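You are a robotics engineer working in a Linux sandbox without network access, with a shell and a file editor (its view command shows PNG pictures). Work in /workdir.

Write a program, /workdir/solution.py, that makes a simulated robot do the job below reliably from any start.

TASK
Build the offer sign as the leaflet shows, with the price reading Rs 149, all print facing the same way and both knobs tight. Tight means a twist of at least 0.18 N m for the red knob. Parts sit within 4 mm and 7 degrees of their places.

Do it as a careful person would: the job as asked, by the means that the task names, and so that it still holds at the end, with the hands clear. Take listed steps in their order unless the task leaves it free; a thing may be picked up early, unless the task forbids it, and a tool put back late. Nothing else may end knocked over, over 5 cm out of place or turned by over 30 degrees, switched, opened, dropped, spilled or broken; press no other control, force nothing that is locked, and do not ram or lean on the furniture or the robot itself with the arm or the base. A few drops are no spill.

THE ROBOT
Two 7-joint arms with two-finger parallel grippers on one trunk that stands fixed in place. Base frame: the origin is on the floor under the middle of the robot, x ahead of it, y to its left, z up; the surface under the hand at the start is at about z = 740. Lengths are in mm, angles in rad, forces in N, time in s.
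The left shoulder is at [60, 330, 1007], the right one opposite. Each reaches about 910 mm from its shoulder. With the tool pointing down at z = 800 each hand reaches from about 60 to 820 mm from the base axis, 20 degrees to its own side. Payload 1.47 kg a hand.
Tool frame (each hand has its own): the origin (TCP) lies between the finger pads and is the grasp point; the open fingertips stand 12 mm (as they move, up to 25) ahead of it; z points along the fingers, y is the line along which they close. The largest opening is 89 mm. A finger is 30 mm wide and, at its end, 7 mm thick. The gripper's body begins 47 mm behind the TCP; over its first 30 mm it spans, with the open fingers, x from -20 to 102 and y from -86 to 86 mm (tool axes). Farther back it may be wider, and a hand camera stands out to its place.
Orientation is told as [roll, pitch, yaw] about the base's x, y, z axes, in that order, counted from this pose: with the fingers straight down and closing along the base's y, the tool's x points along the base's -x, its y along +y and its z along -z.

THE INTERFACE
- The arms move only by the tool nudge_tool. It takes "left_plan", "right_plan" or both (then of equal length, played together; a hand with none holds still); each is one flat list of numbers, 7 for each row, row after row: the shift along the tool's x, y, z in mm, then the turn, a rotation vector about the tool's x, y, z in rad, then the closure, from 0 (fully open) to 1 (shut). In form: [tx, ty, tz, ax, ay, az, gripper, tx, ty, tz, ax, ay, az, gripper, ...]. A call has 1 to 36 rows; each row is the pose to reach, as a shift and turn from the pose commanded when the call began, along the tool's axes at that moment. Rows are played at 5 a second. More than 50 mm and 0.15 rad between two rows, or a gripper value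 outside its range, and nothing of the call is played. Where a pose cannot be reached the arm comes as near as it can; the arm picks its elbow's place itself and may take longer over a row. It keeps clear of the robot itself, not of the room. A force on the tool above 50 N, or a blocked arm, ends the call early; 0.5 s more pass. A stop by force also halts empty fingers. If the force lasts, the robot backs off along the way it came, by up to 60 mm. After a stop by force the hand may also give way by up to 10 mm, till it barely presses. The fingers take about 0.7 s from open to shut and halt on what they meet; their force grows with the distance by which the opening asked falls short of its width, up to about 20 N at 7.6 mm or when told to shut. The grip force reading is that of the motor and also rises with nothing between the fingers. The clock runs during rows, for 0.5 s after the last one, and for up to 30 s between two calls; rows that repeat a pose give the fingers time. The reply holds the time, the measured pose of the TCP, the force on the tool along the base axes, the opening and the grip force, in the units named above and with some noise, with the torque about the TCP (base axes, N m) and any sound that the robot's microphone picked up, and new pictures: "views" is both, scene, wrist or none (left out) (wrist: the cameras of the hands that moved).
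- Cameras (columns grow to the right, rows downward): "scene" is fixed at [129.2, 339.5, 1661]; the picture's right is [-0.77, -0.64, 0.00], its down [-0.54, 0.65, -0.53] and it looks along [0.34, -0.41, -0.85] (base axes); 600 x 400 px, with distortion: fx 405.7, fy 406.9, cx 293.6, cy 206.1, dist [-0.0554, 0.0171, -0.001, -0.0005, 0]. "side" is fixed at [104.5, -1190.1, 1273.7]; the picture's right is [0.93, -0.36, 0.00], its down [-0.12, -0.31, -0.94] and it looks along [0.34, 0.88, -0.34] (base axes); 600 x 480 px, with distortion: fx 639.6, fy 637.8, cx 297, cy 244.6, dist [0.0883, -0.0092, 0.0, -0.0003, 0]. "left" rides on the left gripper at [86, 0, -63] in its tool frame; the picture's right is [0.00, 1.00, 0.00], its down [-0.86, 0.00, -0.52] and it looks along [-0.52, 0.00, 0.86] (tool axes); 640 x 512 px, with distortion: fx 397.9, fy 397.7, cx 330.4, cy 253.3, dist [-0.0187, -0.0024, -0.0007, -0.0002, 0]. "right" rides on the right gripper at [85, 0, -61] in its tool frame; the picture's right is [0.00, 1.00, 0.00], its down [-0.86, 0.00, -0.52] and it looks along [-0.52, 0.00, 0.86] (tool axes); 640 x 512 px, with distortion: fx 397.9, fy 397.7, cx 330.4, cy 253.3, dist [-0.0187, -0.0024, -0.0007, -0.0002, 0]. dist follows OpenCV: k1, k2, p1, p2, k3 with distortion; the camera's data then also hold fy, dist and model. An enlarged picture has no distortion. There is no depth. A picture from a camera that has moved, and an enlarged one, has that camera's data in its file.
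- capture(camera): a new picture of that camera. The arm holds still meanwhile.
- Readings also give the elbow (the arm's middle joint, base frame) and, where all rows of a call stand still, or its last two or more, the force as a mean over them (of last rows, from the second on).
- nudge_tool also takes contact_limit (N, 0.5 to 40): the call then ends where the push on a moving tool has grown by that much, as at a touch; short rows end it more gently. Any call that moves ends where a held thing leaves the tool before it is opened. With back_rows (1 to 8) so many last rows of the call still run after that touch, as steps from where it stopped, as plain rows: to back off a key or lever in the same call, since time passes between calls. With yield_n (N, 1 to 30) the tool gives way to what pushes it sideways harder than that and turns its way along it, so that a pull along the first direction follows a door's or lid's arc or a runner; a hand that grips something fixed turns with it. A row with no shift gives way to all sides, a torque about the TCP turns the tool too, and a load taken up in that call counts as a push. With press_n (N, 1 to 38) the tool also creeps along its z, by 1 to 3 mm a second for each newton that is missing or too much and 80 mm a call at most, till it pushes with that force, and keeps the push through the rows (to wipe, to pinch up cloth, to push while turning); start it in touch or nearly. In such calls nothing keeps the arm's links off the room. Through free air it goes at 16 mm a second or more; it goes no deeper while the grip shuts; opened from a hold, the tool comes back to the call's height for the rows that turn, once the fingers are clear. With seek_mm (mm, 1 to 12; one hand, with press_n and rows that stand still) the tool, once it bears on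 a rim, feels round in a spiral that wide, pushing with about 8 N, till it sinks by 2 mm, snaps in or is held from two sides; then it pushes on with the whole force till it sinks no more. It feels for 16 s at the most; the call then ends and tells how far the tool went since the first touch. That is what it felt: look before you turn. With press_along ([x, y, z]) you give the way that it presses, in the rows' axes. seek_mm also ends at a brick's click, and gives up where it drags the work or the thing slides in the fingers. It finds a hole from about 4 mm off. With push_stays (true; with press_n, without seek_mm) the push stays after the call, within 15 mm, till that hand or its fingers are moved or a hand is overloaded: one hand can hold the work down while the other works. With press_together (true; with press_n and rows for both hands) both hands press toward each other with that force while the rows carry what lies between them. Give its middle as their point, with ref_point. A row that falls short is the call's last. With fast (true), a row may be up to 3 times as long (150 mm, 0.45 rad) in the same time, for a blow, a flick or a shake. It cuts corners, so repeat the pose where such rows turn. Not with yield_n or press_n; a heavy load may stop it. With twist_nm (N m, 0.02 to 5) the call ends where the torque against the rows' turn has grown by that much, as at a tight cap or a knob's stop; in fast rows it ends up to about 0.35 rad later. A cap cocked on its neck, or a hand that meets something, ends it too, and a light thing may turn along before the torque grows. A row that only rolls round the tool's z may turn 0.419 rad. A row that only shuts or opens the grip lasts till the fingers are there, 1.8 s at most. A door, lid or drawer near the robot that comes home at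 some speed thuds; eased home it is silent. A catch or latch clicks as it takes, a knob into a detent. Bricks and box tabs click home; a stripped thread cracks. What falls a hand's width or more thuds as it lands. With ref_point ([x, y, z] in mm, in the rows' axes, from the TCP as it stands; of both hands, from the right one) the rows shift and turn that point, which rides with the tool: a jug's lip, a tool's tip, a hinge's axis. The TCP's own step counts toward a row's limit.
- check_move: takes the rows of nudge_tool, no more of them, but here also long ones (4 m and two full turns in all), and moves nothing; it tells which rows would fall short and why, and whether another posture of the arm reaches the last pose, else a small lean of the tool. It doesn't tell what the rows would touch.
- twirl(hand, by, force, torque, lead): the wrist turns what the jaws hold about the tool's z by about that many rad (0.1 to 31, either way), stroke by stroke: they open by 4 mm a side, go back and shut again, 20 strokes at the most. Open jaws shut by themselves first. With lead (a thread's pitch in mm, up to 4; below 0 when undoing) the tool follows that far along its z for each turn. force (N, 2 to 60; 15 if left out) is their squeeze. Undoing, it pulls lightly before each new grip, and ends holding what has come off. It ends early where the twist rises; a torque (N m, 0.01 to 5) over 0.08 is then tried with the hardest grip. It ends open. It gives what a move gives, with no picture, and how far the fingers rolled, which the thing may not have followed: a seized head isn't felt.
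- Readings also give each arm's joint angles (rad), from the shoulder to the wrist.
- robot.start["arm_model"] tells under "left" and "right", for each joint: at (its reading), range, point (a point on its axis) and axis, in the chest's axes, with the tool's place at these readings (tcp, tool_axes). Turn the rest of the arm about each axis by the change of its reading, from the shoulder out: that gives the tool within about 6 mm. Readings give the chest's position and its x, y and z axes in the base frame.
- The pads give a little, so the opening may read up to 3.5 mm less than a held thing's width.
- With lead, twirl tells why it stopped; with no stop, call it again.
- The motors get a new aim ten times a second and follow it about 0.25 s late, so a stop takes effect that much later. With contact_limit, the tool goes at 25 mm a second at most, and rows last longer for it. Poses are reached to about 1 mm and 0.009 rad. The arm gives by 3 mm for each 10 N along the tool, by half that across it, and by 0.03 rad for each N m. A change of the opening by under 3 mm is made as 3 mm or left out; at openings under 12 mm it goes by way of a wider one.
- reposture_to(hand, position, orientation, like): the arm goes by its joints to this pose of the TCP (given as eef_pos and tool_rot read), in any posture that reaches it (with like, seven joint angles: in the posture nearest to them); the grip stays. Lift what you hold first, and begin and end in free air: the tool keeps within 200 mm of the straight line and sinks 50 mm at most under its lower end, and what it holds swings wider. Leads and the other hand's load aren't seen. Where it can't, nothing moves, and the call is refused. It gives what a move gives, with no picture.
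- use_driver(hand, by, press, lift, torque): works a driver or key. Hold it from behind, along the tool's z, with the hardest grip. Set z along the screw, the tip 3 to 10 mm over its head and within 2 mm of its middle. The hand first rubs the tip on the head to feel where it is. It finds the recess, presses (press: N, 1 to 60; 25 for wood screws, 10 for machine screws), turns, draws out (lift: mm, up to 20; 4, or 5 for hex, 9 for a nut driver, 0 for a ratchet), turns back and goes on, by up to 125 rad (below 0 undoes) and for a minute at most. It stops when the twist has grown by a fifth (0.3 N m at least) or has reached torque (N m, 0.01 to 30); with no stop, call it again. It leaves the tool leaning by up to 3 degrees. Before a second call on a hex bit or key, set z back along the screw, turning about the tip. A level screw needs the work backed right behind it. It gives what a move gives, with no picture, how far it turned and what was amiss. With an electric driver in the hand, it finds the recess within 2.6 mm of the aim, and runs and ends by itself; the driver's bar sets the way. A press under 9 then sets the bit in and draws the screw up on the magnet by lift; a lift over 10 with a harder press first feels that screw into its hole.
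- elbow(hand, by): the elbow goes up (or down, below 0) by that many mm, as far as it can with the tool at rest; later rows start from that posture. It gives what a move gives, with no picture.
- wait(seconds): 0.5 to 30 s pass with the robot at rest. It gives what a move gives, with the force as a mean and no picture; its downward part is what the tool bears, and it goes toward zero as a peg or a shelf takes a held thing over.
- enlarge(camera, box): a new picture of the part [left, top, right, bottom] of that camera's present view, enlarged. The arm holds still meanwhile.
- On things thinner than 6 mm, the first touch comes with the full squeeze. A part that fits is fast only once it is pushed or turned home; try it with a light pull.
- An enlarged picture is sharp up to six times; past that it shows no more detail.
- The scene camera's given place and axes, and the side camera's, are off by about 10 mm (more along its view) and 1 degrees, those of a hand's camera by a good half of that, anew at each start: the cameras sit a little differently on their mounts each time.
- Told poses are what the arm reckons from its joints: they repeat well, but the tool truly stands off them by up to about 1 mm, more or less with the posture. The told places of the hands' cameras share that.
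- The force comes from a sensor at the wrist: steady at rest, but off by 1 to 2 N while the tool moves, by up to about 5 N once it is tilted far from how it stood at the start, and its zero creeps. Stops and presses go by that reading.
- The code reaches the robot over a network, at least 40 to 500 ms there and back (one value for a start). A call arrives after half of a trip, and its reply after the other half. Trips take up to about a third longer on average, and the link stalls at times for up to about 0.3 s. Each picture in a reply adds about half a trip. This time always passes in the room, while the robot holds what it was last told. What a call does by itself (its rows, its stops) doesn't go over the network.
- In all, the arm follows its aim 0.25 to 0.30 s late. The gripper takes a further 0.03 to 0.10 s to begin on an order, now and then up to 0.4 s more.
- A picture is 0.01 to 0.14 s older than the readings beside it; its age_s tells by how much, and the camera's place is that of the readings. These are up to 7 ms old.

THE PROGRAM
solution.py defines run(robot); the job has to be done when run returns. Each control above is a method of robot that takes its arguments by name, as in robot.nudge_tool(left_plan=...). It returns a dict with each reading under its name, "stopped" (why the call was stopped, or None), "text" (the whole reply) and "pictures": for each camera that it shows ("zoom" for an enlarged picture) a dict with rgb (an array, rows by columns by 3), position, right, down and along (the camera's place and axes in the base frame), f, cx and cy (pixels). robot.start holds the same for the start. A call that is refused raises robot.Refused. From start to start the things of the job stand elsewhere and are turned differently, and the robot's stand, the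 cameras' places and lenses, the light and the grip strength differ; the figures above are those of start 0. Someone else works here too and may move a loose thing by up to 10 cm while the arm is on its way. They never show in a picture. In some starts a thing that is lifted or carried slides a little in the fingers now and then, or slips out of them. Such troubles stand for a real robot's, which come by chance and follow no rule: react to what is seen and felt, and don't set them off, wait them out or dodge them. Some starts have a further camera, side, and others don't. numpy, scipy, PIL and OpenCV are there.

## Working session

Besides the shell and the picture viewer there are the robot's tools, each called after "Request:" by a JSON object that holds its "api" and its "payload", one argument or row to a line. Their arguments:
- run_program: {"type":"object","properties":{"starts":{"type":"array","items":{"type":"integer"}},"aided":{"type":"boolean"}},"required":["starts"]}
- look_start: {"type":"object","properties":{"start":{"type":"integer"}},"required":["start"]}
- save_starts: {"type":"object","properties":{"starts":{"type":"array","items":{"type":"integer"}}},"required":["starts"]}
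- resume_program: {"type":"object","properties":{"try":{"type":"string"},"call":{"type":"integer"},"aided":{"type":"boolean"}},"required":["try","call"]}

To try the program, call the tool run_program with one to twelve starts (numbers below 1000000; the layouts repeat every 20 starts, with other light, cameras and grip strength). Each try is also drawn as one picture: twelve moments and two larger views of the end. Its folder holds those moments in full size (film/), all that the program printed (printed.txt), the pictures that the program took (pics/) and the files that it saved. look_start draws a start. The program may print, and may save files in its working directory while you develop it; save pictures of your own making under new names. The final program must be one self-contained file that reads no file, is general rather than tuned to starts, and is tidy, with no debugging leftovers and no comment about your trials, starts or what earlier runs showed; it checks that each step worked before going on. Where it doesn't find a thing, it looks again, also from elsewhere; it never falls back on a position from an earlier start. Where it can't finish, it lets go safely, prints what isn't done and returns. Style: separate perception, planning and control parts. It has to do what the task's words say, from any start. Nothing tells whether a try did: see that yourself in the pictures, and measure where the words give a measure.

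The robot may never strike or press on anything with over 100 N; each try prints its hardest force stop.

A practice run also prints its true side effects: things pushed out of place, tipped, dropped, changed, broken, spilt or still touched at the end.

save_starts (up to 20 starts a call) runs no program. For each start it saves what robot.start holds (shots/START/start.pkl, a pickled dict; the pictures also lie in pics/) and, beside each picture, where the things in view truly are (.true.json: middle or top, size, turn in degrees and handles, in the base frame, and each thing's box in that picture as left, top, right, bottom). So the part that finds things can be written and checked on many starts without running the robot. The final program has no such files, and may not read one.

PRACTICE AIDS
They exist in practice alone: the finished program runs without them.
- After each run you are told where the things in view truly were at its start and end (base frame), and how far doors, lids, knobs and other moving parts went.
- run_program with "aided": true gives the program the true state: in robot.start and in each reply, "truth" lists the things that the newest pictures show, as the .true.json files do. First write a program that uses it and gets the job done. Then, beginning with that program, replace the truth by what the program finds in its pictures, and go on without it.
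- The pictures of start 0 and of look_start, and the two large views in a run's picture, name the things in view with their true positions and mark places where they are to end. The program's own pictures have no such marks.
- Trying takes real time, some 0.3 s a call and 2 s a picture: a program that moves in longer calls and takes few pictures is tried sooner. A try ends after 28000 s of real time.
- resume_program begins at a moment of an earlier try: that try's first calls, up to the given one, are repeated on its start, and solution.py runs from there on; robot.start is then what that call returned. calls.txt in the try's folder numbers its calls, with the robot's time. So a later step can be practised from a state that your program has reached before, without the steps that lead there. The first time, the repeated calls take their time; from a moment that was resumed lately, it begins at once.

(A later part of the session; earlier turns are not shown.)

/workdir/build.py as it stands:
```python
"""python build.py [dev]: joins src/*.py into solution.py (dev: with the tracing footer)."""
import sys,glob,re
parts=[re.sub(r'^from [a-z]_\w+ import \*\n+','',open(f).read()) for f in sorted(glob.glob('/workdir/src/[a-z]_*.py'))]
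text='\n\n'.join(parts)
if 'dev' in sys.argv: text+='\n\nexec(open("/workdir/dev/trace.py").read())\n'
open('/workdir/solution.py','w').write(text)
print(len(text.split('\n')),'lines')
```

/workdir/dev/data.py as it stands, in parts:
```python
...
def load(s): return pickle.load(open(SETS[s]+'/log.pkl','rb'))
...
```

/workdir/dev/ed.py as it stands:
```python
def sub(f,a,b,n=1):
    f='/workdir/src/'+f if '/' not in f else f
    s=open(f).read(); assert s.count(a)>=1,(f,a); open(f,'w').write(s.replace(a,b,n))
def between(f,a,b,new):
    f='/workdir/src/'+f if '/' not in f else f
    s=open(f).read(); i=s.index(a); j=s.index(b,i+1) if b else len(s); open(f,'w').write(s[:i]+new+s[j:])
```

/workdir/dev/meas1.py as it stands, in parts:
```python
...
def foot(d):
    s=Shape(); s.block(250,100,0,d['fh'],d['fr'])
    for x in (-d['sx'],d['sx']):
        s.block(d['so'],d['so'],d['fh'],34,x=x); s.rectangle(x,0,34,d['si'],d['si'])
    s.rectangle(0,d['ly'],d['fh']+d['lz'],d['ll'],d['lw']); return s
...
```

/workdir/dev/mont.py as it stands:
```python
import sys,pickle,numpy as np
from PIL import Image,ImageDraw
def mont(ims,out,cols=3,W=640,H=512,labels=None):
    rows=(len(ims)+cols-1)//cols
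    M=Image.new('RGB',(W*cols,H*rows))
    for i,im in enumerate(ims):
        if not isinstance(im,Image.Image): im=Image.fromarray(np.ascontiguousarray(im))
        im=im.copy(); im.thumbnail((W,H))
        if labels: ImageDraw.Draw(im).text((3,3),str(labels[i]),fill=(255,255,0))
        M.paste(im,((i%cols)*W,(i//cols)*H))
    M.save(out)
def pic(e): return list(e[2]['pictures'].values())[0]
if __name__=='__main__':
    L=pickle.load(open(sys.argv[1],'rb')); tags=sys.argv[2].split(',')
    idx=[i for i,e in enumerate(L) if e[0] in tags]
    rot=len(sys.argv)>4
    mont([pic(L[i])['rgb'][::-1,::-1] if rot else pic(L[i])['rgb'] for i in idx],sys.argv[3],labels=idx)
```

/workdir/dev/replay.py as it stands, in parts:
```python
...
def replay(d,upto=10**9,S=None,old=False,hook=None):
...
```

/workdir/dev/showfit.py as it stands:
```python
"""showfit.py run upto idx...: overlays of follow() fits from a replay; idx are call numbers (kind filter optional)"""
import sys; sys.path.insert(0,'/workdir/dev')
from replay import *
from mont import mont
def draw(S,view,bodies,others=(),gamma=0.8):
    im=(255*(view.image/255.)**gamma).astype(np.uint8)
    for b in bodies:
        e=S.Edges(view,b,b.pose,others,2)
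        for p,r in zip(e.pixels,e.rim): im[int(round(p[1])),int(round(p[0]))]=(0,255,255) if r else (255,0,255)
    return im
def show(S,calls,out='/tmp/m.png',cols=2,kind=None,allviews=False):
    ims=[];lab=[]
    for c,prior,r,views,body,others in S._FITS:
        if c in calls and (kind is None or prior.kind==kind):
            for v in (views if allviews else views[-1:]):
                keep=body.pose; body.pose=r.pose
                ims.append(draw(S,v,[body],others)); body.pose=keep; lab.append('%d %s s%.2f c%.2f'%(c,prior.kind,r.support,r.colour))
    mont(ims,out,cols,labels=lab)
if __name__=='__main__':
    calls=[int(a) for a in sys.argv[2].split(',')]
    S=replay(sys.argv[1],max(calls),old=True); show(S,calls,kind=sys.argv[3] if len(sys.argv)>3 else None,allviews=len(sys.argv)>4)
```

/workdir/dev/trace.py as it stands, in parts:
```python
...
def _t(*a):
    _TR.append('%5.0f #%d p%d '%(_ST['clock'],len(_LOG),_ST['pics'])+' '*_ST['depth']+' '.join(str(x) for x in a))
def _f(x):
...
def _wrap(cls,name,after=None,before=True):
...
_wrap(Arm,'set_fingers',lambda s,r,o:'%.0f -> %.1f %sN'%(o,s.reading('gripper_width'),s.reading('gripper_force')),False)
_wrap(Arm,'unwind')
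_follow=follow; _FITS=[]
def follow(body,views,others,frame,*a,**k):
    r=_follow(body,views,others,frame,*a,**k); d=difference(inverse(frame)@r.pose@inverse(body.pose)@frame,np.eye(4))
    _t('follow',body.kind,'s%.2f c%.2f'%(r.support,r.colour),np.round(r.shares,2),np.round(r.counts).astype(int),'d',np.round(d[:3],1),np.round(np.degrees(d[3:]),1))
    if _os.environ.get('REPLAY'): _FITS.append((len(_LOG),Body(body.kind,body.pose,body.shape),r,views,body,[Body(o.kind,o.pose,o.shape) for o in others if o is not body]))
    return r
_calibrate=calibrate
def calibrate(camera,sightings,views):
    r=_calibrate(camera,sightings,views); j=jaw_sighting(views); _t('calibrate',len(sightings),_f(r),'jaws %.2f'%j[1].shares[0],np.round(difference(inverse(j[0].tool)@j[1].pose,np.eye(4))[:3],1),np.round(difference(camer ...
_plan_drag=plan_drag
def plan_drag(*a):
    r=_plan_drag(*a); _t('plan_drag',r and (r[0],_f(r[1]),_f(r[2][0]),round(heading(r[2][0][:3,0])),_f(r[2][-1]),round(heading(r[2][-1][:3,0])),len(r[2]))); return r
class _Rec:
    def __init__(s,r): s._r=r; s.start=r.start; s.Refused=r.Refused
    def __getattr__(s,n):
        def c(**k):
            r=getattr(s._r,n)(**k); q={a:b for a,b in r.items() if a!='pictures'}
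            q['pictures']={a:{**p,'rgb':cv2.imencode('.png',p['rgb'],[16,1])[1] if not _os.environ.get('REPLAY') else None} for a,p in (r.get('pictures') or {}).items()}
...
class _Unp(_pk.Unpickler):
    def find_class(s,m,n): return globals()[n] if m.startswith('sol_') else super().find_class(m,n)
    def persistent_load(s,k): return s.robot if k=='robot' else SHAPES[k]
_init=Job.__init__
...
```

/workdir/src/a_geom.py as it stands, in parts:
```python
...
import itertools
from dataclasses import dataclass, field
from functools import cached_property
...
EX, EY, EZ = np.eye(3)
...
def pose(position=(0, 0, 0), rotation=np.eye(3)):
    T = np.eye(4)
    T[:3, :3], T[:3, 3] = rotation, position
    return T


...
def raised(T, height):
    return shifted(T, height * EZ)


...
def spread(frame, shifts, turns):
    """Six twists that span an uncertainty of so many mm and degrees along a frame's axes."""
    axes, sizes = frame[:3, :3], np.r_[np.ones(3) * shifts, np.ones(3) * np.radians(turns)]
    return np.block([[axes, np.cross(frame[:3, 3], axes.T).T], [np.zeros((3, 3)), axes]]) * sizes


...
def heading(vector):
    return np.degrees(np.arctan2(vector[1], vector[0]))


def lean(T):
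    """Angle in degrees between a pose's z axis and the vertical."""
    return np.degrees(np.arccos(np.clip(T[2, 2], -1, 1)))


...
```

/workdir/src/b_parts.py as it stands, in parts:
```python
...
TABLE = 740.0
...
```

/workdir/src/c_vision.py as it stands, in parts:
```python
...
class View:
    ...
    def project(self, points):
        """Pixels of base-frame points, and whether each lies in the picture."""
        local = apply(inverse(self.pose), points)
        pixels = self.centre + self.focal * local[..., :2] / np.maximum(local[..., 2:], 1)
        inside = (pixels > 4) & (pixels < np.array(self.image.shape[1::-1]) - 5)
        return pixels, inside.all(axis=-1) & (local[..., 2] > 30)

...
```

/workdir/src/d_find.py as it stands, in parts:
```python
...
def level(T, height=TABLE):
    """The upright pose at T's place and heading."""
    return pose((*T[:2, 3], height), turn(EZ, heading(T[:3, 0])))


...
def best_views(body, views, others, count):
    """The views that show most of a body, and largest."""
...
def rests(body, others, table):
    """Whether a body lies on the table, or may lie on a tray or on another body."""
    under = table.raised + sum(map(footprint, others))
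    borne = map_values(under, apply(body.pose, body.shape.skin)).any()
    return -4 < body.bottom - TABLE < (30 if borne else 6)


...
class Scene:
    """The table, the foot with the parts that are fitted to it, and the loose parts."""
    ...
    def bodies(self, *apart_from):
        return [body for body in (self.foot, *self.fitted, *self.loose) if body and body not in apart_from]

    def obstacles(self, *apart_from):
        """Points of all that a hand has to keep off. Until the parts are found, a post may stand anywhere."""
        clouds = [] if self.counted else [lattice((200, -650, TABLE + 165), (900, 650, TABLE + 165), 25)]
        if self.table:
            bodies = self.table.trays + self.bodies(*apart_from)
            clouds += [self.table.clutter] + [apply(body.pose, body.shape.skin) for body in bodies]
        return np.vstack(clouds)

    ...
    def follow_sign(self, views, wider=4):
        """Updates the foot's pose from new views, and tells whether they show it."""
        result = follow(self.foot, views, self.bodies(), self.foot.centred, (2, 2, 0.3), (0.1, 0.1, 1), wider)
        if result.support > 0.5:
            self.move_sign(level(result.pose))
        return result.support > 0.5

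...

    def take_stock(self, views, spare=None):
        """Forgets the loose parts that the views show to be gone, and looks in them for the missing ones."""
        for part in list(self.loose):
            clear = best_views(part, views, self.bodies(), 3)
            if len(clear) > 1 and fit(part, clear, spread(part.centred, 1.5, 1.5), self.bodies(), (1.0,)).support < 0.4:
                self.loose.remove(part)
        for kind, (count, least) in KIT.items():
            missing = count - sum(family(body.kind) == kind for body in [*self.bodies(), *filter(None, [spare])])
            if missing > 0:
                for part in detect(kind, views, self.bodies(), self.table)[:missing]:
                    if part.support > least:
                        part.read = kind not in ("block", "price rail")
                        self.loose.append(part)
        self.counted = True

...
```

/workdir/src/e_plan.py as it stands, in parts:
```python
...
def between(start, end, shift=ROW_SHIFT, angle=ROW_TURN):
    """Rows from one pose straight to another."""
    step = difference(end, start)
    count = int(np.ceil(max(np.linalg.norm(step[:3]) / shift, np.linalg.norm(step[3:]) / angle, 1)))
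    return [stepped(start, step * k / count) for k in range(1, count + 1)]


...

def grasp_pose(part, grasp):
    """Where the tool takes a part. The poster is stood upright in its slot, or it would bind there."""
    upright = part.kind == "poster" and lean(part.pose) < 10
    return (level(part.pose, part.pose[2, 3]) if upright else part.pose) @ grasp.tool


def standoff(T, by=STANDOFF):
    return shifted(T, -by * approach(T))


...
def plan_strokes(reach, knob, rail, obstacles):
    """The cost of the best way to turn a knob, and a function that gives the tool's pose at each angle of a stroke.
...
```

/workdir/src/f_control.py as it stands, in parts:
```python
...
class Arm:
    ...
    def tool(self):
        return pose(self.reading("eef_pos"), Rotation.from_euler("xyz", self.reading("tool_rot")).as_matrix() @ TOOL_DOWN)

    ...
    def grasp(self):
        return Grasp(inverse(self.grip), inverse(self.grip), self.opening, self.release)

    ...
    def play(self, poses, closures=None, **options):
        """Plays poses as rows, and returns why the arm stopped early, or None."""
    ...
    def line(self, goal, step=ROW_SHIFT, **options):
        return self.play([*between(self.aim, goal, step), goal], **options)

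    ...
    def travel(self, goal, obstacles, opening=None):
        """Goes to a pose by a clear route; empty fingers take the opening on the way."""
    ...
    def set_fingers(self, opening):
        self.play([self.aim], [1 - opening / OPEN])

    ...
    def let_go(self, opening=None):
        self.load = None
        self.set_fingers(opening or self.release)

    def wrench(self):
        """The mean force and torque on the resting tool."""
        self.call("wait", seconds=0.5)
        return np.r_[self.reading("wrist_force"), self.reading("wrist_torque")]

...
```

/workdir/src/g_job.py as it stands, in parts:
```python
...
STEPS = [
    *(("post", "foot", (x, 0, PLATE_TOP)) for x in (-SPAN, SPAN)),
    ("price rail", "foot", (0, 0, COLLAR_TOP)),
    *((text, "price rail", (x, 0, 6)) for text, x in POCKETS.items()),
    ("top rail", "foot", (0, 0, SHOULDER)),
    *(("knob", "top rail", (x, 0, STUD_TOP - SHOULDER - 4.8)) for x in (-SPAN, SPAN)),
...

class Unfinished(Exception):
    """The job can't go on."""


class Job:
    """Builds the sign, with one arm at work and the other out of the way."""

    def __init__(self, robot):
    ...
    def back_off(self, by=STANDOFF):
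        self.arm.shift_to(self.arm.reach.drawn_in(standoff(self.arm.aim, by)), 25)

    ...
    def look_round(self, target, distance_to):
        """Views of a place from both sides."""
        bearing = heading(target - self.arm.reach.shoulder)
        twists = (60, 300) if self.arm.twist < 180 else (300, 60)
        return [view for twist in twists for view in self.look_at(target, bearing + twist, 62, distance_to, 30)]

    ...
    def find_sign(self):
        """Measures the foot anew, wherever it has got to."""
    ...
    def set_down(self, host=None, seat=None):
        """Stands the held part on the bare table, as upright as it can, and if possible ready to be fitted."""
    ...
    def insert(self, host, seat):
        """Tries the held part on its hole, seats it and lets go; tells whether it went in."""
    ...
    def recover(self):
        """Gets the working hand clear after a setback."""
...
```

Request:
{"api": "resume_program", "payload": {
  "try": "023_start45",
  "call": 630
}}

```text
start 45: the program ran to its end; ended at 1303 s after 31 calls; force stops 0; side effects: none; picture: runs/026_start45/film.png
truly, at the start (base frame, mm): sign foot middle [416.0, -34.0, 757.0], turned 86.0 degrees; sign post middle [363.0, 196.0, 824.0], turned -103.0 degrees; sign post middle [431.0, 180.0, 824.0], turned -103.0 degrees; red price rail middle [508.0, 295.0, 763.0], turned 168.0 degrees; rupee price block middle [451.0, -309.0, 781.0], turned -96.0 degrees; one price block middle [534.0, -243.0, 781.0], turned -96.0 degrees; four price block middle [495.0, -484.0, 750.0], turned 158.0 degrees; nine price block middle [459.0, -235.0, 781.0], turned -96.0 degrees; black top rail middle [447.0, 249.0, 768.0], turned -13.0 degrees;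 offer poster middle [599.0, -323.0, 781.0], turned -96.0 degrees; red knob middle [399.0, -260.0, 754.0], turned 84.0 degrees; red knob middle [390.0, -340.0, 754.0], turned 84.0 degrees; seven price block middle [443.0, -381.0, 781.0], turned -96.0 degrees; five price block middle [526.0, -315.0, 781.0], turned -96.0 degrees; price block tray middle [491.0, -311.0, 752.0], turned -96.0 degrees; red dishcloth middle [817.0, -402.0, 760.0], its own corners [[774.0, -336.0, 741.0], [754.0, -467.0, 760.0], [794.0, -453.0, 774.0], [911.0, -380.0, 741.0]], 28% lying open
truly, at the end (base frame, mm): sign foot middle [416.0, -34.0, 757.0], turned 86.0 degrees; sign post middle [423.0, 65.0, 830.0], turned -8.0 degrees; sign post middle [409.0, -134.0, 830.0], turned 173.0 degrees; red price rail middle [416.0, -34.0, 815.0], turned 86.0 degrees; rupee price block middle [412.0, -93.0, 846.0], turned 86.0 degrees; one price block middle [415.0, -52.0, 846.0], turned 86.0 degrees; four price block middle [418.0, -14.0, 846.0], turned 87.0 degrees; nine price block middle [420.0, 27.0, 846.0], turned 86.0 degrees; black top rail middle [416.0, -33.0, 900.0], turned -94.0 degrees; offer poster middle [414.0, -33.0, 932.0], turned 86.0 degrees; red knob middle [423.0, 65.0, 905.0], turned 149.0 degrees; red knob middle [409.0, -134.0, 905.0], turned 149.0 degrees; seven price block middle [442.0, -381.0, 781.0], turned -96.0 degrees; five price block middle [525.0, -315.0, 781.0], turned -96.0 degrees; price block tray middle [490.0, -311.0, 752.0], turned -96.0 degrees; sign frame tray middle [448.0, 253.0, 754.0], turned -103.0 degrees
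The sign is built.
sim 1302s cpu 2s calls 31
```

```bash
cd /workdir; grep -v "follow foot\|park\|unwind" runs/026_start45/trace.txt | cut -c1-150 | head -24; sleep 200; cat /tmp/read.txt
```

```text
 1246 #0 p0 install poster top rail [0,0,10]
 1246 #0 p0  pick poster@[597.4, -323.3, 781.2] y-96 l4 G([0, 0, 73] a[0.0, 0.0, -1.0] w1)
 1255 #4 p1   follow poster s0.94 c1.00 [0.97 0.96 0.93 0.96] [ 99  99  26 198] d [0.5 1.3 0.1] [ 2.4 -0.2 -0.1]
 1261 #7 p1   = wrench [-0.2, 0.6, 0.9, -0.08, -0.04, 0.01] at [597.1, -323.5, 818.8] w24.0
 1262 #8 p1   = set_fingers 0 -> 0.7 20.5N
 1266 #10 p1   = wrench [-0.1, 0.7, 1.3, -0.11, -0.02, 0.0] at [596.6, -323.7, 836.8] w0.7
 1268 #13 p2  insert top rail@[415.7, -34.1, 900.0] y85 l0 [0.0, 0.0, 10.0]
 1278 #17 p3   follow top rail s0.88 c1.00 [0.93] [205] d [-0.1  0.6  0.1] [ 0.1 -0.   0.4]
 1281 #19 p3   = wrench [0.2, 0.9, 1.3, -0.14, 0.02, 0.01] at [416.7, -33.5, 991.7] w0.7
 1284 #21 p3   = wrench [-0.2, 0.8, 0.9, -0.12, 0.01, 0.01] at [417.1, -33.3, 981.5] w0.7
 1287 #23 p3   = set_fingers 24 -> 24.0 0.0N
 1287 #23 p3  confirm poster@[416.0, -33.8, 932.1] y86 l0
 1294 #29 p5   follow poster s0.82 c1.00 [0.88 0.79] [198 188] d [0.4 2.  1.2] [-3.4  0.4  0.1]
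21 21s n12 Rs:ok 5:ok 9:ok 4:ok 7:ok 1:?~9 [-2.3  1.  -0.2]
22 21s n13 Rs:? 9:? 1:? 7:? 4:? 5:? [-1.   1.8 -1. ]
25 22s n13 Rs:ok 4:ok 1:? 9:? 7:? 5:? [-1.   1.   1.3]
26 22s n13 4:ok 1:ok Rs:ok 7:?uU~8 5:oku 9:oku [-1.1 -0.8 -3.2]
27 20s n13 1:ok Rs:? 5:ok 7:? 4:? 9:ok [-0.6  0.4 -4.5]
28 21s n13 Rs:? 7:? 4:ok 9:ok 1:ok 5:? [ 0.2 -2.3 -3.1]
30 20s n13 Rs:? 7:? 9:? 4:ok 1:? 5:ok [ 0.3 -1.6 -1.9]
31 19s n13 7:? 1:ok Rs:? 4:? 5:ok 9:ok [-1.7 -0.7 -1.9]
32 21s n13 1:ok 7:? Rs:? 4:? 9:ok 1:WRONG5~72 [-0.1 -0.5 -2.9]
33 20s n13 Rs:? 9:? 1:? 4:ok 5:? 7:? [-0.5 -0.1 -0.9]
34 20s n11 Rs:? 1:ok 4:ok 7:? 5:ok 9:oku [-0.2 -0.6 -2.7]
35 23s n13 4:ok 1:ok 7:? 5:ok Rs:ok 9:oku [ 0.4 -1.1 -4.3]
37 21s n12 1:ok 7:? 9:ok 5:ok Rs:? 4:? [-0.6  0.7 -3. ]
39 24s n13 1:? 7:? 4:? 9:? Rs:? 5:? [-1.3 -0.5 -2.1]
```

```bash
cd /workdir; python - <<'EOF'
import sys; sys.path.insert(0,'/workdir/dev')
from ed import *
sub('d_find.py','''    """Whether a body lies on the table, or may lie on a tray or on another body."""''','''    """Whether a body lies on the table, or may lie on a tray or on another body; on its head it needs a flat floor."""''')
sub('d_find.py','(30 if borne else 6)','(6 if not borne else 12 if body.pose[2, 2] < -0.9 else 30)')
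EOF
python build.py dev; echo 3 > dev/stop.txt
```

```text
2145 lines
```

Request:
{"api": "resume_program", "payload": {
  "try": "023_start46",
  "call": 377
}}

```text
start 46: the program ran to its end; ended at 1272 s after 328 calls; force stops 0; side effects: none; picture: runs/027_start46/film.png
truly, at the start (base frame, mm): sign foot middle [674.0, -15.0, 757.0], turned 175.0 degrees; sign post middle [605.0, 220.0, 824.0], turned -92.0 degrees; sign post middle [675.0, 217.0, 824.0], turned -92.0 degrees; red price rail middle [660.0, 383.0, 762.0], turned -171.0 degrees; rupee price block middle [614.0, -256.0, 781.0], turned -96.0 degrees; one price block middle [696.0, -188.0, 781.0], turned -96.0 degrees; four price block middle [746.0, -425.0, 750.0], turned 141.0 degrees; nine price block middle [622.0, -181.0, 781.0], turned -96.0 degrees; black top rail middle [523.0, 189.0, 758.0], turned 104.0 degrees; offer poster middle [761.0, -267.0, 781.0], turned -96.0 degrees; red knob middle [562.0, -207.0, 754.0], turned 84.0 degrees; red knob middle [554.0, -287.0, 754.0], turned 84.0 degrees; seven price block middle [607.0, -327.0, 781.0], turned -96.0 degrees; five price block middle [689.0, -260.0, 781.0], turned -96.0 degrees; price block tray middle [654.0, -257.0, 752.0], turned -96.0 degrees; sign frame tray middle [678.0, 292.0, 754.0], turned -92.0 degrees
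truly, at the end (base frame, mm): sign foot middle [607.0, -11.0, 757.0], turned 179.0 degrees; sign post middle [707.0, -12.0, 830.0], turned -94.0 degrees; sign post middle [507.0, -10.0, 830.0], turned -94.0 degrees; red price rail middle [607.0, -11.0, 815.0], turned 179.0 degrees; rupee price block middle [666.0, -12.0, 846.0], turned 180.0 degrees; one price block middle [626.0, -12.0, 846.0], turned 177.0 degrees; four price block middle [588.0, -11.0, 846.0], turned 178.0 degrees; nine price block middle [545.0, -10.0, 846.0], turned 179.0 degrees; black top rail middle [607.0, -11.0, 900.0], turned 180.0 degrees; offer poster middle [607.0, -13.0, 932.0], turned 180.0 degrees; red knob middle [507.0, -10.0, 905.0], turned 60.0 degrees; red knob middle [708.0, -12.0, 905.0], turned 99.0 degrees; seven price block middle [602.0, -326.0, 781.0], turned -96.0 degrees
The sign is built.
sim 1272s cpu 8s calls 328
```

```bash
cd /workdir; grep -v "follow foot\|park\|unwind" runs/027_start46/trace.txt | awk '/tighten/{t=1} /install/{t=0} !(t&&/wrench/)' | cut -c1-150 | head -60 | grep -v "follow knob"; grep wrench runs/027_start46/trace.txt | awk '{print $1,$11}' | tr -d ']' | tr '\n' ' ' | cut -c1-1500
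```

```text
  624 #0 p0 install knob top rail [-100.0,0,16.2]
  632 #2 p0  pick knob@[553.3, -287.3, 753.9] y-2 l1 G([-5, 3, 33] a[0.3, -0.2, -0.9] w27)
  644 #9 p1   = wrench [0.6, -0.7, 0.2, 0.11, 0.11, -0.01] at [549.6, -283.1, 778.4] w45.2
  645 #10 p1   = set_fingers 0 -> 28.1 28.1N
  648 #12 p1   = wrench [0.7, -1.1, 0.1, 0.16, 0.11, 0.0] at [549.4, -284.0, 796.4] w28.1
  650 #15 p2  insert top rail@[607.0, -11.5, 900.0] y179 l0 [-100.0, 0.0, 16.2]
  655 #18 p3   follow top rail s0.85 c1.00 [0.92] [115] d [0. 0. 0.] [ 0.  0. -0.]
  658 #20 p3   = wrench [0.8, -1.1, -0.3, 0.16, 0.11, 0.04] at [701.3, -12.9, 946.5] w28.1
  660 #22 p3   = wrench [0.8, -1.4, -1.9, 0.05, 0.08, 0.04] at [701.7, -13.0, 935.6] w28.1
  661 #23 p3   = set_fingers 45 -> 44.7 0.0N
  661 #23 p3  confirm knob@[707.2, -12.5, 911.2] y179 l0
  671 #30 p5 tighten knob@[707.1, -12.4, 911.2] y179 l0 top rail@[607.1, -11.4, 900.0] y179 l0
  913 #126 p5  >> nudge_tool {'twist_nm': 0.12} stopped in row 5 (right hand): the torque grew by the amount asked; the commanded pose is now the meas
  928 #140 p5  = set_fingers 36 -> 36.4 0.0N
  930 #141 p5 install knob top rail [100.0,0,16.2]
  930 #141 p5  pick knob@[561.1, -207.4, 754.1] y-5 l0 G([0, 0, 32] a[0.0, 0.0, -1.0] w27)
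  940 #147 p6   = wrench [0.6, -1.3, -0.2, 0.19, 0.12, -0.02] at [561.8, -207.7, 777.9] w45.2
  942 #148 p6   = set_fingers 0 -> 28.1 28.2N
  944 #150 p6   = wrench [0.4, -1.3, -0.2, 0.18, 0.09, -0.02] at [562.3, -208.1, 795.5] w28.1
  947 #153 p7  insert top rail@[607.1, -11.4, 900.0] y179 l0 [100.0, 0.0, 16.2]
  952 #156 p8   follow top rail s0.82 c1.00 [0.86] [223] d [-0.4 -0.9  0.1] [-0.2 -0.  -0. ]
  954 #158 p8   = wrench [0.7, -1.2, 0.1, 0.17, 0.13, -0.02] at [507.2, -9.9, 946.0] w28.1
  957 #160 p8   = wrench [0.5, -1.8, -1.9, 0.09, 0.16, -0.03] at [506.8, -8.9, 935.2] w28.1
  958 #161 p8   = set_fingers 45 -> 44.7 0.0N
  958 #161 p8  confirm knob@[507.4, -9.1, 911.3] y179 l0
  965 #167 p10 tighten knob@[507.3, -9.2, 911.3] y179 l0 top rail@[607.3, -10.4, 900.1] y179 l0
 1193 #262 p10  >> nudge_tool {'twist_nm': 0.12} stopped in row 4 (right hand): the torque grew by the amount asked; the commanded pose is now the mea
 1229 #298 p10  = set_fingers 36 -> 35.9 0.0N
 1231 #299 p10 install poster top rail [0,0,10]
 1231 #299 p10  pick poster@[758.8, -267.0, 779.8] y-95 l1 G([30, 0, 73] a[0.0, 0.0, -1.0] w1)
 1235 #302 p11   follow poster s0.77 c1.00 [0.93 0.89 0.97 0.53] [ 75  99  79 136] d [-0.1 -0.3 -0.1] [-0.9  0.1  0.1]
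 1235 #302 p11   follow poster s0.62 c1.00 [0.68] [106] d [ 0.2 -0.   0. ] [-0.   0.   0.1]
 1241 #305 p11   = wrench [0.5, -1.1, 0.5, 0.16, 0.1, -0.02] at [754.7, -296.6, 817.1] w23.9
 1242 #306 p11   = set_fingers 0 -> 0.8 23.3N
 1245 #308 p11   = wrench [0.3, -1.0, 0.1, 0.15, 0.07, -0.02] at [754.4, -296.8, 835.4] w0.8
 1247 #311 p12  insert top rail@[607.3, -10.4, 900.1] y179 l0 [0.0, 0.0, 10.0]
 1254 #315 p13   follow top rail s0.92 c1.00 [0.98] [170] d [-0.   0.8  0. ] [-0.1  0.   0.4]
 1257 #317 p13   = wrench [0.2, -1.0, 0.3, 0.14, 0.06, -0.03] at [576.9, -11.1, 991.2] w0.8
 1259 #319 p13   = wrench [0.4, -1.2, 0.5, 0.17, 0.08, -0.02] at [577.3, -12.0, 981.1] w0.8
 1261 #321 p13   = set_fingers 24 -> 23.9 0.0N
 1261 #321 p13  confirm poster@[607.5, -11.5, 932.1] y179 l0
 1268 #327 p15   follow poster s0.86 c1.00 [1.   0.81] [136 188] d [-0.   1.9  1.3] [-1.9 -0.3  0. ]
644 -0.01 648 0.0 658 0.04 660 0.04 681 0.05 687 0.04 694 0.03 702 0.04 710 0.04 719 0.04 726 0.04 733 0.04 741 0.05 748 0.05 756 0.04 763 0.02 770 0.06 778 0.05 785 0.02 792 0.04 800 0.02 807 0.02 815 0.02 823 0.04 831 0.03 838 0.02 846 0.02 854 0.03 861 0.01 868 0.02 876 0.02 883 0.03 891 0.03 899 0.01 907 0.03 918 0.24 920 0.27 922 0.26 924 0.28 925 0.3 927 0.33 940 -0.02 944 -0.02 954 -0.02 957 -0.03 971 -0.02 977 -0.02 984 -0.03 991 -0.02 999 -0.02 1006 -0.01 1013 -0.03 1020 -0.01 1028 -0.02 1035 -0.02 1042 -0.01 1049 -0.01 1057 -0.01 1065 0.0 1072 0.0 1079 0.0 1087 -0.01 1094 -0.01 1101 -0.01 1108 -0.01 1115 -0.01 1123 -0.01 1130 0.01 1137 -0.01 1144 -0.01 1151 -0.02 1158 -0.01 1166 0.01 1173 0.0 1180 -0.01 1188 0.0 1197 0.07 1199 0.09 1201 0.07 1203 0.03 1205 0.03 1207 -0.03 1209 0.09 1211 0.09 1213 0.15 1214 0.1 1216 0.09 1218 0.16 1220 0.16 1222 0.23 1224 0.22 1226 0.22 1228 0.28 1241 -0.02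 1245 -0.02 1257 -0.03 1259 -0.02 
```

```bash
cd /workdir; export OMP_NUM_THREADS=1; cat > /tmp/t.py <<'EOF'
import sys; sys.path.insert(0,'/workdir/dev')
from showfit import *
S=replay('027_start46',302,old=True); ims=[]
c,prior,r,views,body,others=[f for f in S._FITS if f[0]==302][0]
for v in views:
    body.pose=r.pose; im=draw(S,v,[body],others); p=v.project(body.middle)[0].astype(int); h=100 if v is not views[-1] else 200
    x,y=max(p[0]-h*5//4,0),max(p[1]-h,0); ims.append(cv2.resize(im[y:y+2*h,x:x+h*5//2],(640,512),interpolation=cv2.INTER_NEAREST))
mont(ims,'/tmp/m.png',2); print(body.middle,S.heading(body.pose[:3,0]),body.pose[:3,2])
EOF
python /tmp/t.py
```

```text
[ 758.53677495 -266.87460076  779.70476556] -95.50284397569142 [ 0.03775683 -0.00293993  0.99928263]
```

View /tmp/m.png

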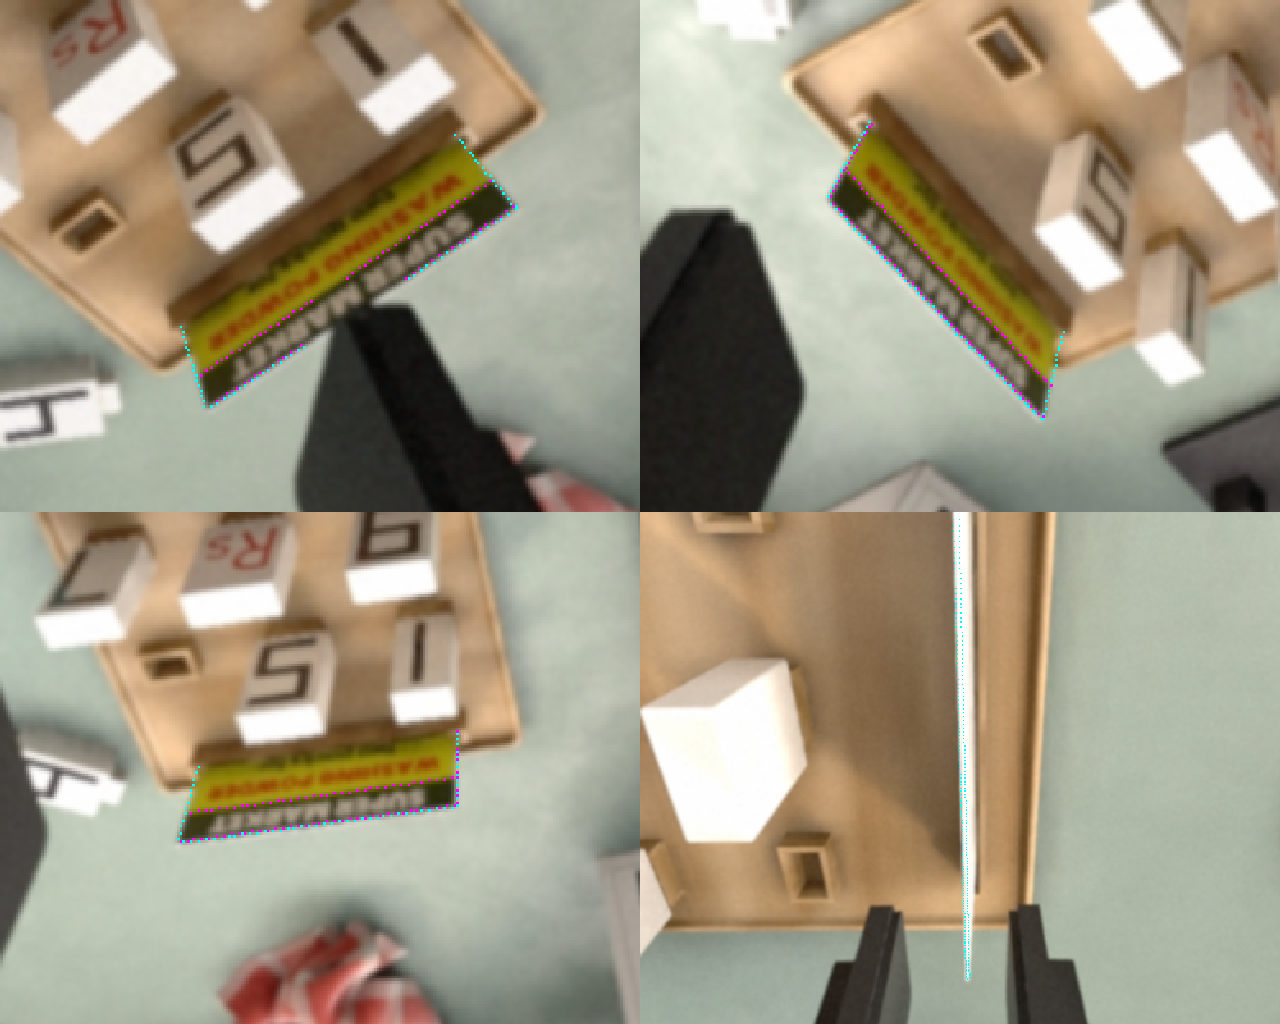

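```bash
cd /workdir; export OMP_NUM_THREADS=1; cat > /tmp/e.py <<'EOF'
import sys; sys.path.insert(0,'/workdir/dev')
from ed import *
between('e_plan.py','def grasp_pose','def standoff','''def grasp_pose(part, grasp):
    """Where the tool takes a part. The poster is stood upright in its slot, or it would bind there."""
    if part.kind == "poster" and lean(part.pose) < 10:
        return level(part.centred, part.pose[2, 3]) @ grasp.tool
    return part.pose @ grasp.tool


''')
between('g_job.py','    def persist',None,'''    def inspect(self):
        """Looks the finished sign over from both sides."""
        views = self.look_round(self.scene.foot.middle + 80 * EZ, 340)
        if not (views and self.scene.follow_sign(views)):
            self.find_sign()
            return False
        missing = [part.kind for part in self.scene.fitted if self.scene.is_gone(part, views)]
        if missing:
            raise Unfinished(f"the sign lacks the {' and the '.join(missing)}")
        return True

    def withdraw(self):
        """Puts down whatever is held, and takes the hand away."""
        arm = self.arm
        with suppress(*TROUBLES, Unfinished):
            if arm.load:
                self.recover()
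            if arm.load:
                self.set_down()
        with suppress(*TROUBLES):
            if arm.load:
                arm.line(raised(arm.aim, TABLE - arm.load.bottom), contact_limit=4)
                arm.let_go()
                self.back_off()
        with suppress(*TROUBLES, Unfinished):
            self.persist(self.park, self.arm)

    def persist(self, action, *arguments):
        """Repeats an action until it says that it is done."""
        reason, setback = "nothing came of it", False
        for _ in range(10):
            try:
                if setback:
                    self.recover()
                setback = False
                if action(*arguments) is not False:
                    return
            except TROUBLES as trouble:
                reason, setback = str(trouble), True
        raise Unfinished(reason)

    def build(self):
        """Does the job, and returns a report."""
        tasks = [("find the parts", self.survey), ("draw the foot near", self.draw_foot_near)]
        for step in STEPS:
            tasks.append((f"fit the {step[0]}", self.install, *step))
            if step[0] == "knob":
                tasks.append(("tighten the knob", self.tighten_last))
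        tasks.append(("check the sign", self.inspect))
        report = "The sign is built."
        for number, (_, *action) in enumerate(tasks):
            try:
                self.persist(*action)
            except Unfinished as reason:
                report = f"Stopped, as {reason}. Not done: {', '.join(task[0] for task in tasks[number:])}."
                break
        self.withdraw()
        return report


def run(robot):
    print(Job(robot).build())
''')
sub('g_job.py','''class Unfinished(Exception):
    """The job can't go on."""
''','''class Unfinished(Exception):
    """The job can't go on."""


# Besides plain setbacks, pictures that show nothing of use can upset the sums.
TROUBLES = Setback, ValueError, cv2.error
''')
sub('a_geom.py','from dataclasses','from contextlib import suppress\nfrom dataclasses')
between('d_find.py','    def take_stock','        for kind, (count','''    def is_gone(self, part, views):
        """Whether at least two views would show a part well, and don't."""
        clear = best_views(part, views, self.bodies(), 3)
        return len(clear) > 1 and fit(part, clear, spread(part.centred, 1.5, 1.5), self.bodies(), (1.0,)).support < 0.36

    def take_stock(self, views, spare=None):
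        """Forgets the loose parts that the views show to be gone, and looks in them for the missing ones."""
        self.loose = [part for part in self.loose if not self.is_gone(part, views)]
''')
sub('/workdir/dev/trace.py',"_wrap(Arm,'unwind')","""_wrap(Arm,'unwind')
_wrap(Job,'inspect')
_fit=fit; _LAST=[None]
def fit(*a,**k):
    _LAST[0]=_fit(*a,**k); return _LAST[0]
_gone=Scene.is_gone
def _is_gone(s,p,v):
    _LAST[0]=None; r=_gone(s,p,v)
    if r or (p in s.fitted and _LAST[0]): _t('gone?',_f(p),r,'s%.2f c%.2f'%(_LAST[0].support,_LAST[0].colour),np.round(_LAST[0].counts))
    return r
Scene.is_gone=_is_gone
_persist=Job.persist
def _persist2(s,action,*a):
    def act(*b):
        try: return action(*b)
        except (ValueError,cv2.error): _t(_tb.format_exc()); print(_tb.format_exc()[-500:]); raise
    return _persist(s,act,*a)
Job.persist=_persist2""")
EOF
python /tmp/e.py; python build.py dev; cat > dev/patch.py <<'EOF'
arm=self.arm; rail=[b for b in self.scene.fitted if b.kind=='top rail'][0]
for knob in [b for b in self.scene.fitted if b.kind=='knob'][::-1]:
    _,tool_at=plan_strokes(arm.reach,knob,rail,self.scene.obstacles(knob,rail))
    arm.travel(raised(tool_at(0),30),self.scene.obstacles(),38); arm.line(tool_at(0),contact_limit=6); rest=arm.wrench(); arm.set_fingers(0); out=[round(arm.opening,1)]
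    for a in [0,2,4,6,8,10,12,14,16,18,20,24,28,32]:
        arm.play([tool_at(a)]); p=arm.wrench()-rest; out.append(round(float(p[5]+np.cross(arm.tool[:3,3]-knob.middle,p[:3])[2]/1000),2))
    print('loosen',out); out=[]
    for a in range(28,-37,-4):
        arm.play([tool_at(a)]); p=arm.wrench()-rest; out.append(round(float(p[5]+np.cross(arm.tool[:3,3]-knob.middle,p[:3])[2]/1000),2))
    print('tighten',out); arm.set_fingers(36); self.back_off()
raise KeyboardInterrupt
EOF
```

```text
2184 lines
```

Request:
{"api": "resume_program", "payload": {
  "try": "023_start45",
  "call": 630,
  "aided": true
}}

```text
start 45: the program did not end by itself; ended at 1404 s after 136 calls; force stops 0; side effects: none; picture: runs/028_start45/film.png
truly, at the start (base frame, mm): sign foot middle [416.0, -34.0, 757.0], turned 86.0 degrees; sign post middle [363.0, 196.0, 824.0], turned -103.0 degrees; sign post middle [431.0, 180.0, 824.0], turned -103.0 degrees; red price rail middle [508.0, 295.0, 763.0], turned 168.0 degrees; rupee price block middle [451.0, -309.0, 781.0], turned -96.0 degrees; one price block middle [534.0, -243.0, 781.0], turned -96.0 degrees; four price block middle [495.0, -484.0, 750.0], turned 158.0 degrees; nine price block middle [459.0, -235.0, 781.0], turned -96.0 degrees; black top rail middle [447.0, 249.0, 768.0], turned -13.0 degrees; offer poster middle [599.0, -323.0, 781.0], turned -96.0 degrees; red knob middle [399.0, -260.0, 754.0], turned 84.0 degrees; red knob middle [390.0, -340.0, 754.0], turned 84.0 degrees; seven price block middle [443.0, -381.0, 781.0], turned -96.0 degrees; five price block middle [526.0, -315.0, 781.0], turned -96.0 degrees; price block tray middle [491.0, -311.0, 752.0], turned -96.0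 degrees; red dishcloth middle [817.0, -402.0, 760.0], its own corners [[774.0, -336.0, 741.0], [754.0, -467.0, 760.0], [794.0, -453.0, 774.0], [911.0, -380.0, 741.0]], 28% lying open
truly, at the end (base frame, mm): sign foot middle [416.0, -34.0, 757.0], turned 86.0 degrees; sign post middle [423.0, 65.0, 830.0], turned -8.0 degrees; sign post middle [408.0, -134.0, 830.0], turned 173.0 degrees; red price rail middle [416.0, -34.0, 815.0], turned 86.0 degrees; rupee price block middle [411.0, -93.0, 846.0], turned 86.0 degrees; one price block middle [414.0, -52.0, 846.0], turned 86.0 degrees; four price block middle [417.0, -14.0, 846.0], turned 86.0 degrees; nine price block middle [420.0, 27.0, 846.0], turned 85.0 degrees; black top rail middle [415.0, -33.0, 900.0], turned -94.0 degrees; offer poster middle [599.0, -323.0, 781.0], turned -96.0 degrees; red knob middle [423.0, 66.0, 905.0], turned 144.0 degrees; red knob middle [408.0, -134.0, 905.0], turned 144.0 degrees; five price block middle [526.0, -315.0, 781.0], turned -96.0 degrees; price block tray middle [491.0, -311.0, 752.0], turned -96.0 degrees; seven price block middle [443.0, -381.0, 781.0], turned -96.0 degrees; sign frame tray middle [448.0, 253.0, 754.0], turned -103.0 degrees
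loosen [27.6, 0.01, -0.19, -0.19, -0.19, -0.18, -0.12, -0.13, -0.14, -0.11, -0.12, -0.09, -0.06, 0.03, -0.21]
tighten [0.25, 0.22, 0.24, 0.19, 0.19, 0.14, 0.15, 0.1, 0.07, 0.0, 0.12, 0.24, 0.21, 0.2, 0.26, 0.13, 0.13]
loosen [27.6, -0.02, -0.19, -0.19, -0.16, -0.15, -0.15, -0.14, -0.13, -0.09, -0.1, -0.09, -0.05, -0.01, -0.13]
tighten [0.21, 0.21, 0.21, 0.18, 0.27, 0.15, 0.11, 0.11, 0.05, -0.0, 0.18, 0.24, 0.21, 0.17, 0.15, 0.14, 0.1]
stopped as asked
sim 1403s cpu 1s calls 136
```

```bash
cd /workdir; ls; ls dev dev/snaps; cat dev/stop.txt; cat dev/patch.py; wc -l src/*.py; ls runs | tail -20
```

```text
build.py
dev
pics
runs
shots
solution.py
src
start0
dev:
__pycache__
cal.pkl
cal_truthinit.pkl
calls.py
data.py
ed.py
fit0.py
lib0.py
lib1.py
m2.py
m3.py
m4.py
m5.py
m6.py
meas1.py
meas2.py
meas3.py
meas4.py
meas5.py
mont.py
patch.py
pics.py
plot.py
replay.py
showfit.py
snap.py
snaps
stop.txt
survey.py
t_all.py
t_cal.py
t_col.py
t_col2.py
t_det.py
t_face.py
t_jaw.py
t_map.py
t_read.py
tab.py
tr.sh
trace.py

dev/snaps:
1246.2.pkl
217.4.pkl
447.0.pkl
624.1.pkl
3
arm=self.arm; rail=[b for b in self.scene.fitted if b.kind=='top rail'][0]
for knob in [b for b in self.scene.fitted if b.kind=='knob'][::-1]:
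    _,tool_at=plan_strokes(arm.reach,knob,rail,self.scene.obstacles(knob,rail))
    arm.travel(raised(tool_at(0),30),self.scene.obstacles(),38); arm.line(tool_at(0),contact_limit=6); rest=arm.wrench(); arm.set_fingers(0); out=[round(arm.opening,1)]
    for a in [0,2,4,6,8,10,12,14,16,18,20,24,28,32]:
        arm.play([tool_at(a)]); p=arm.wrench()-rest; out.append(round(float(p[5]+np.cross(arm.tool[:3,3]-knob.middle,p[:3])[2]/1000),2))
    print('loosen',out); out=[]
    for a in range(28,-37,-4):
        arm.play([tool_at(a)]); p=arm.wrench()-rest; out.append(round(float(p[5]+np.cross(arm.tool[:3,3]-knob.middle,p[:3])[2]/1000),2))
    print('tighten',out); arm.set_fingers(36); self.back_off()
raise KeyboardInterrupt
   203 src/a_geom.py
   173 src/b_parts.py
   360 src/c_vision.py
   384 src/d_find.py
   377 src/e_plan.py
   137 src/f_control.py
   546 src/g_job.py
  2180 total
020_start0
020_start5
021_start0
021_start10
021_start2
021_start5
022_start0
022_start10
022_start5
023_start41
023_start43
023_start45
023_start46
023_start47
023_start50
024_start47
025_start47
026_start45
027_start46
028_start45
```

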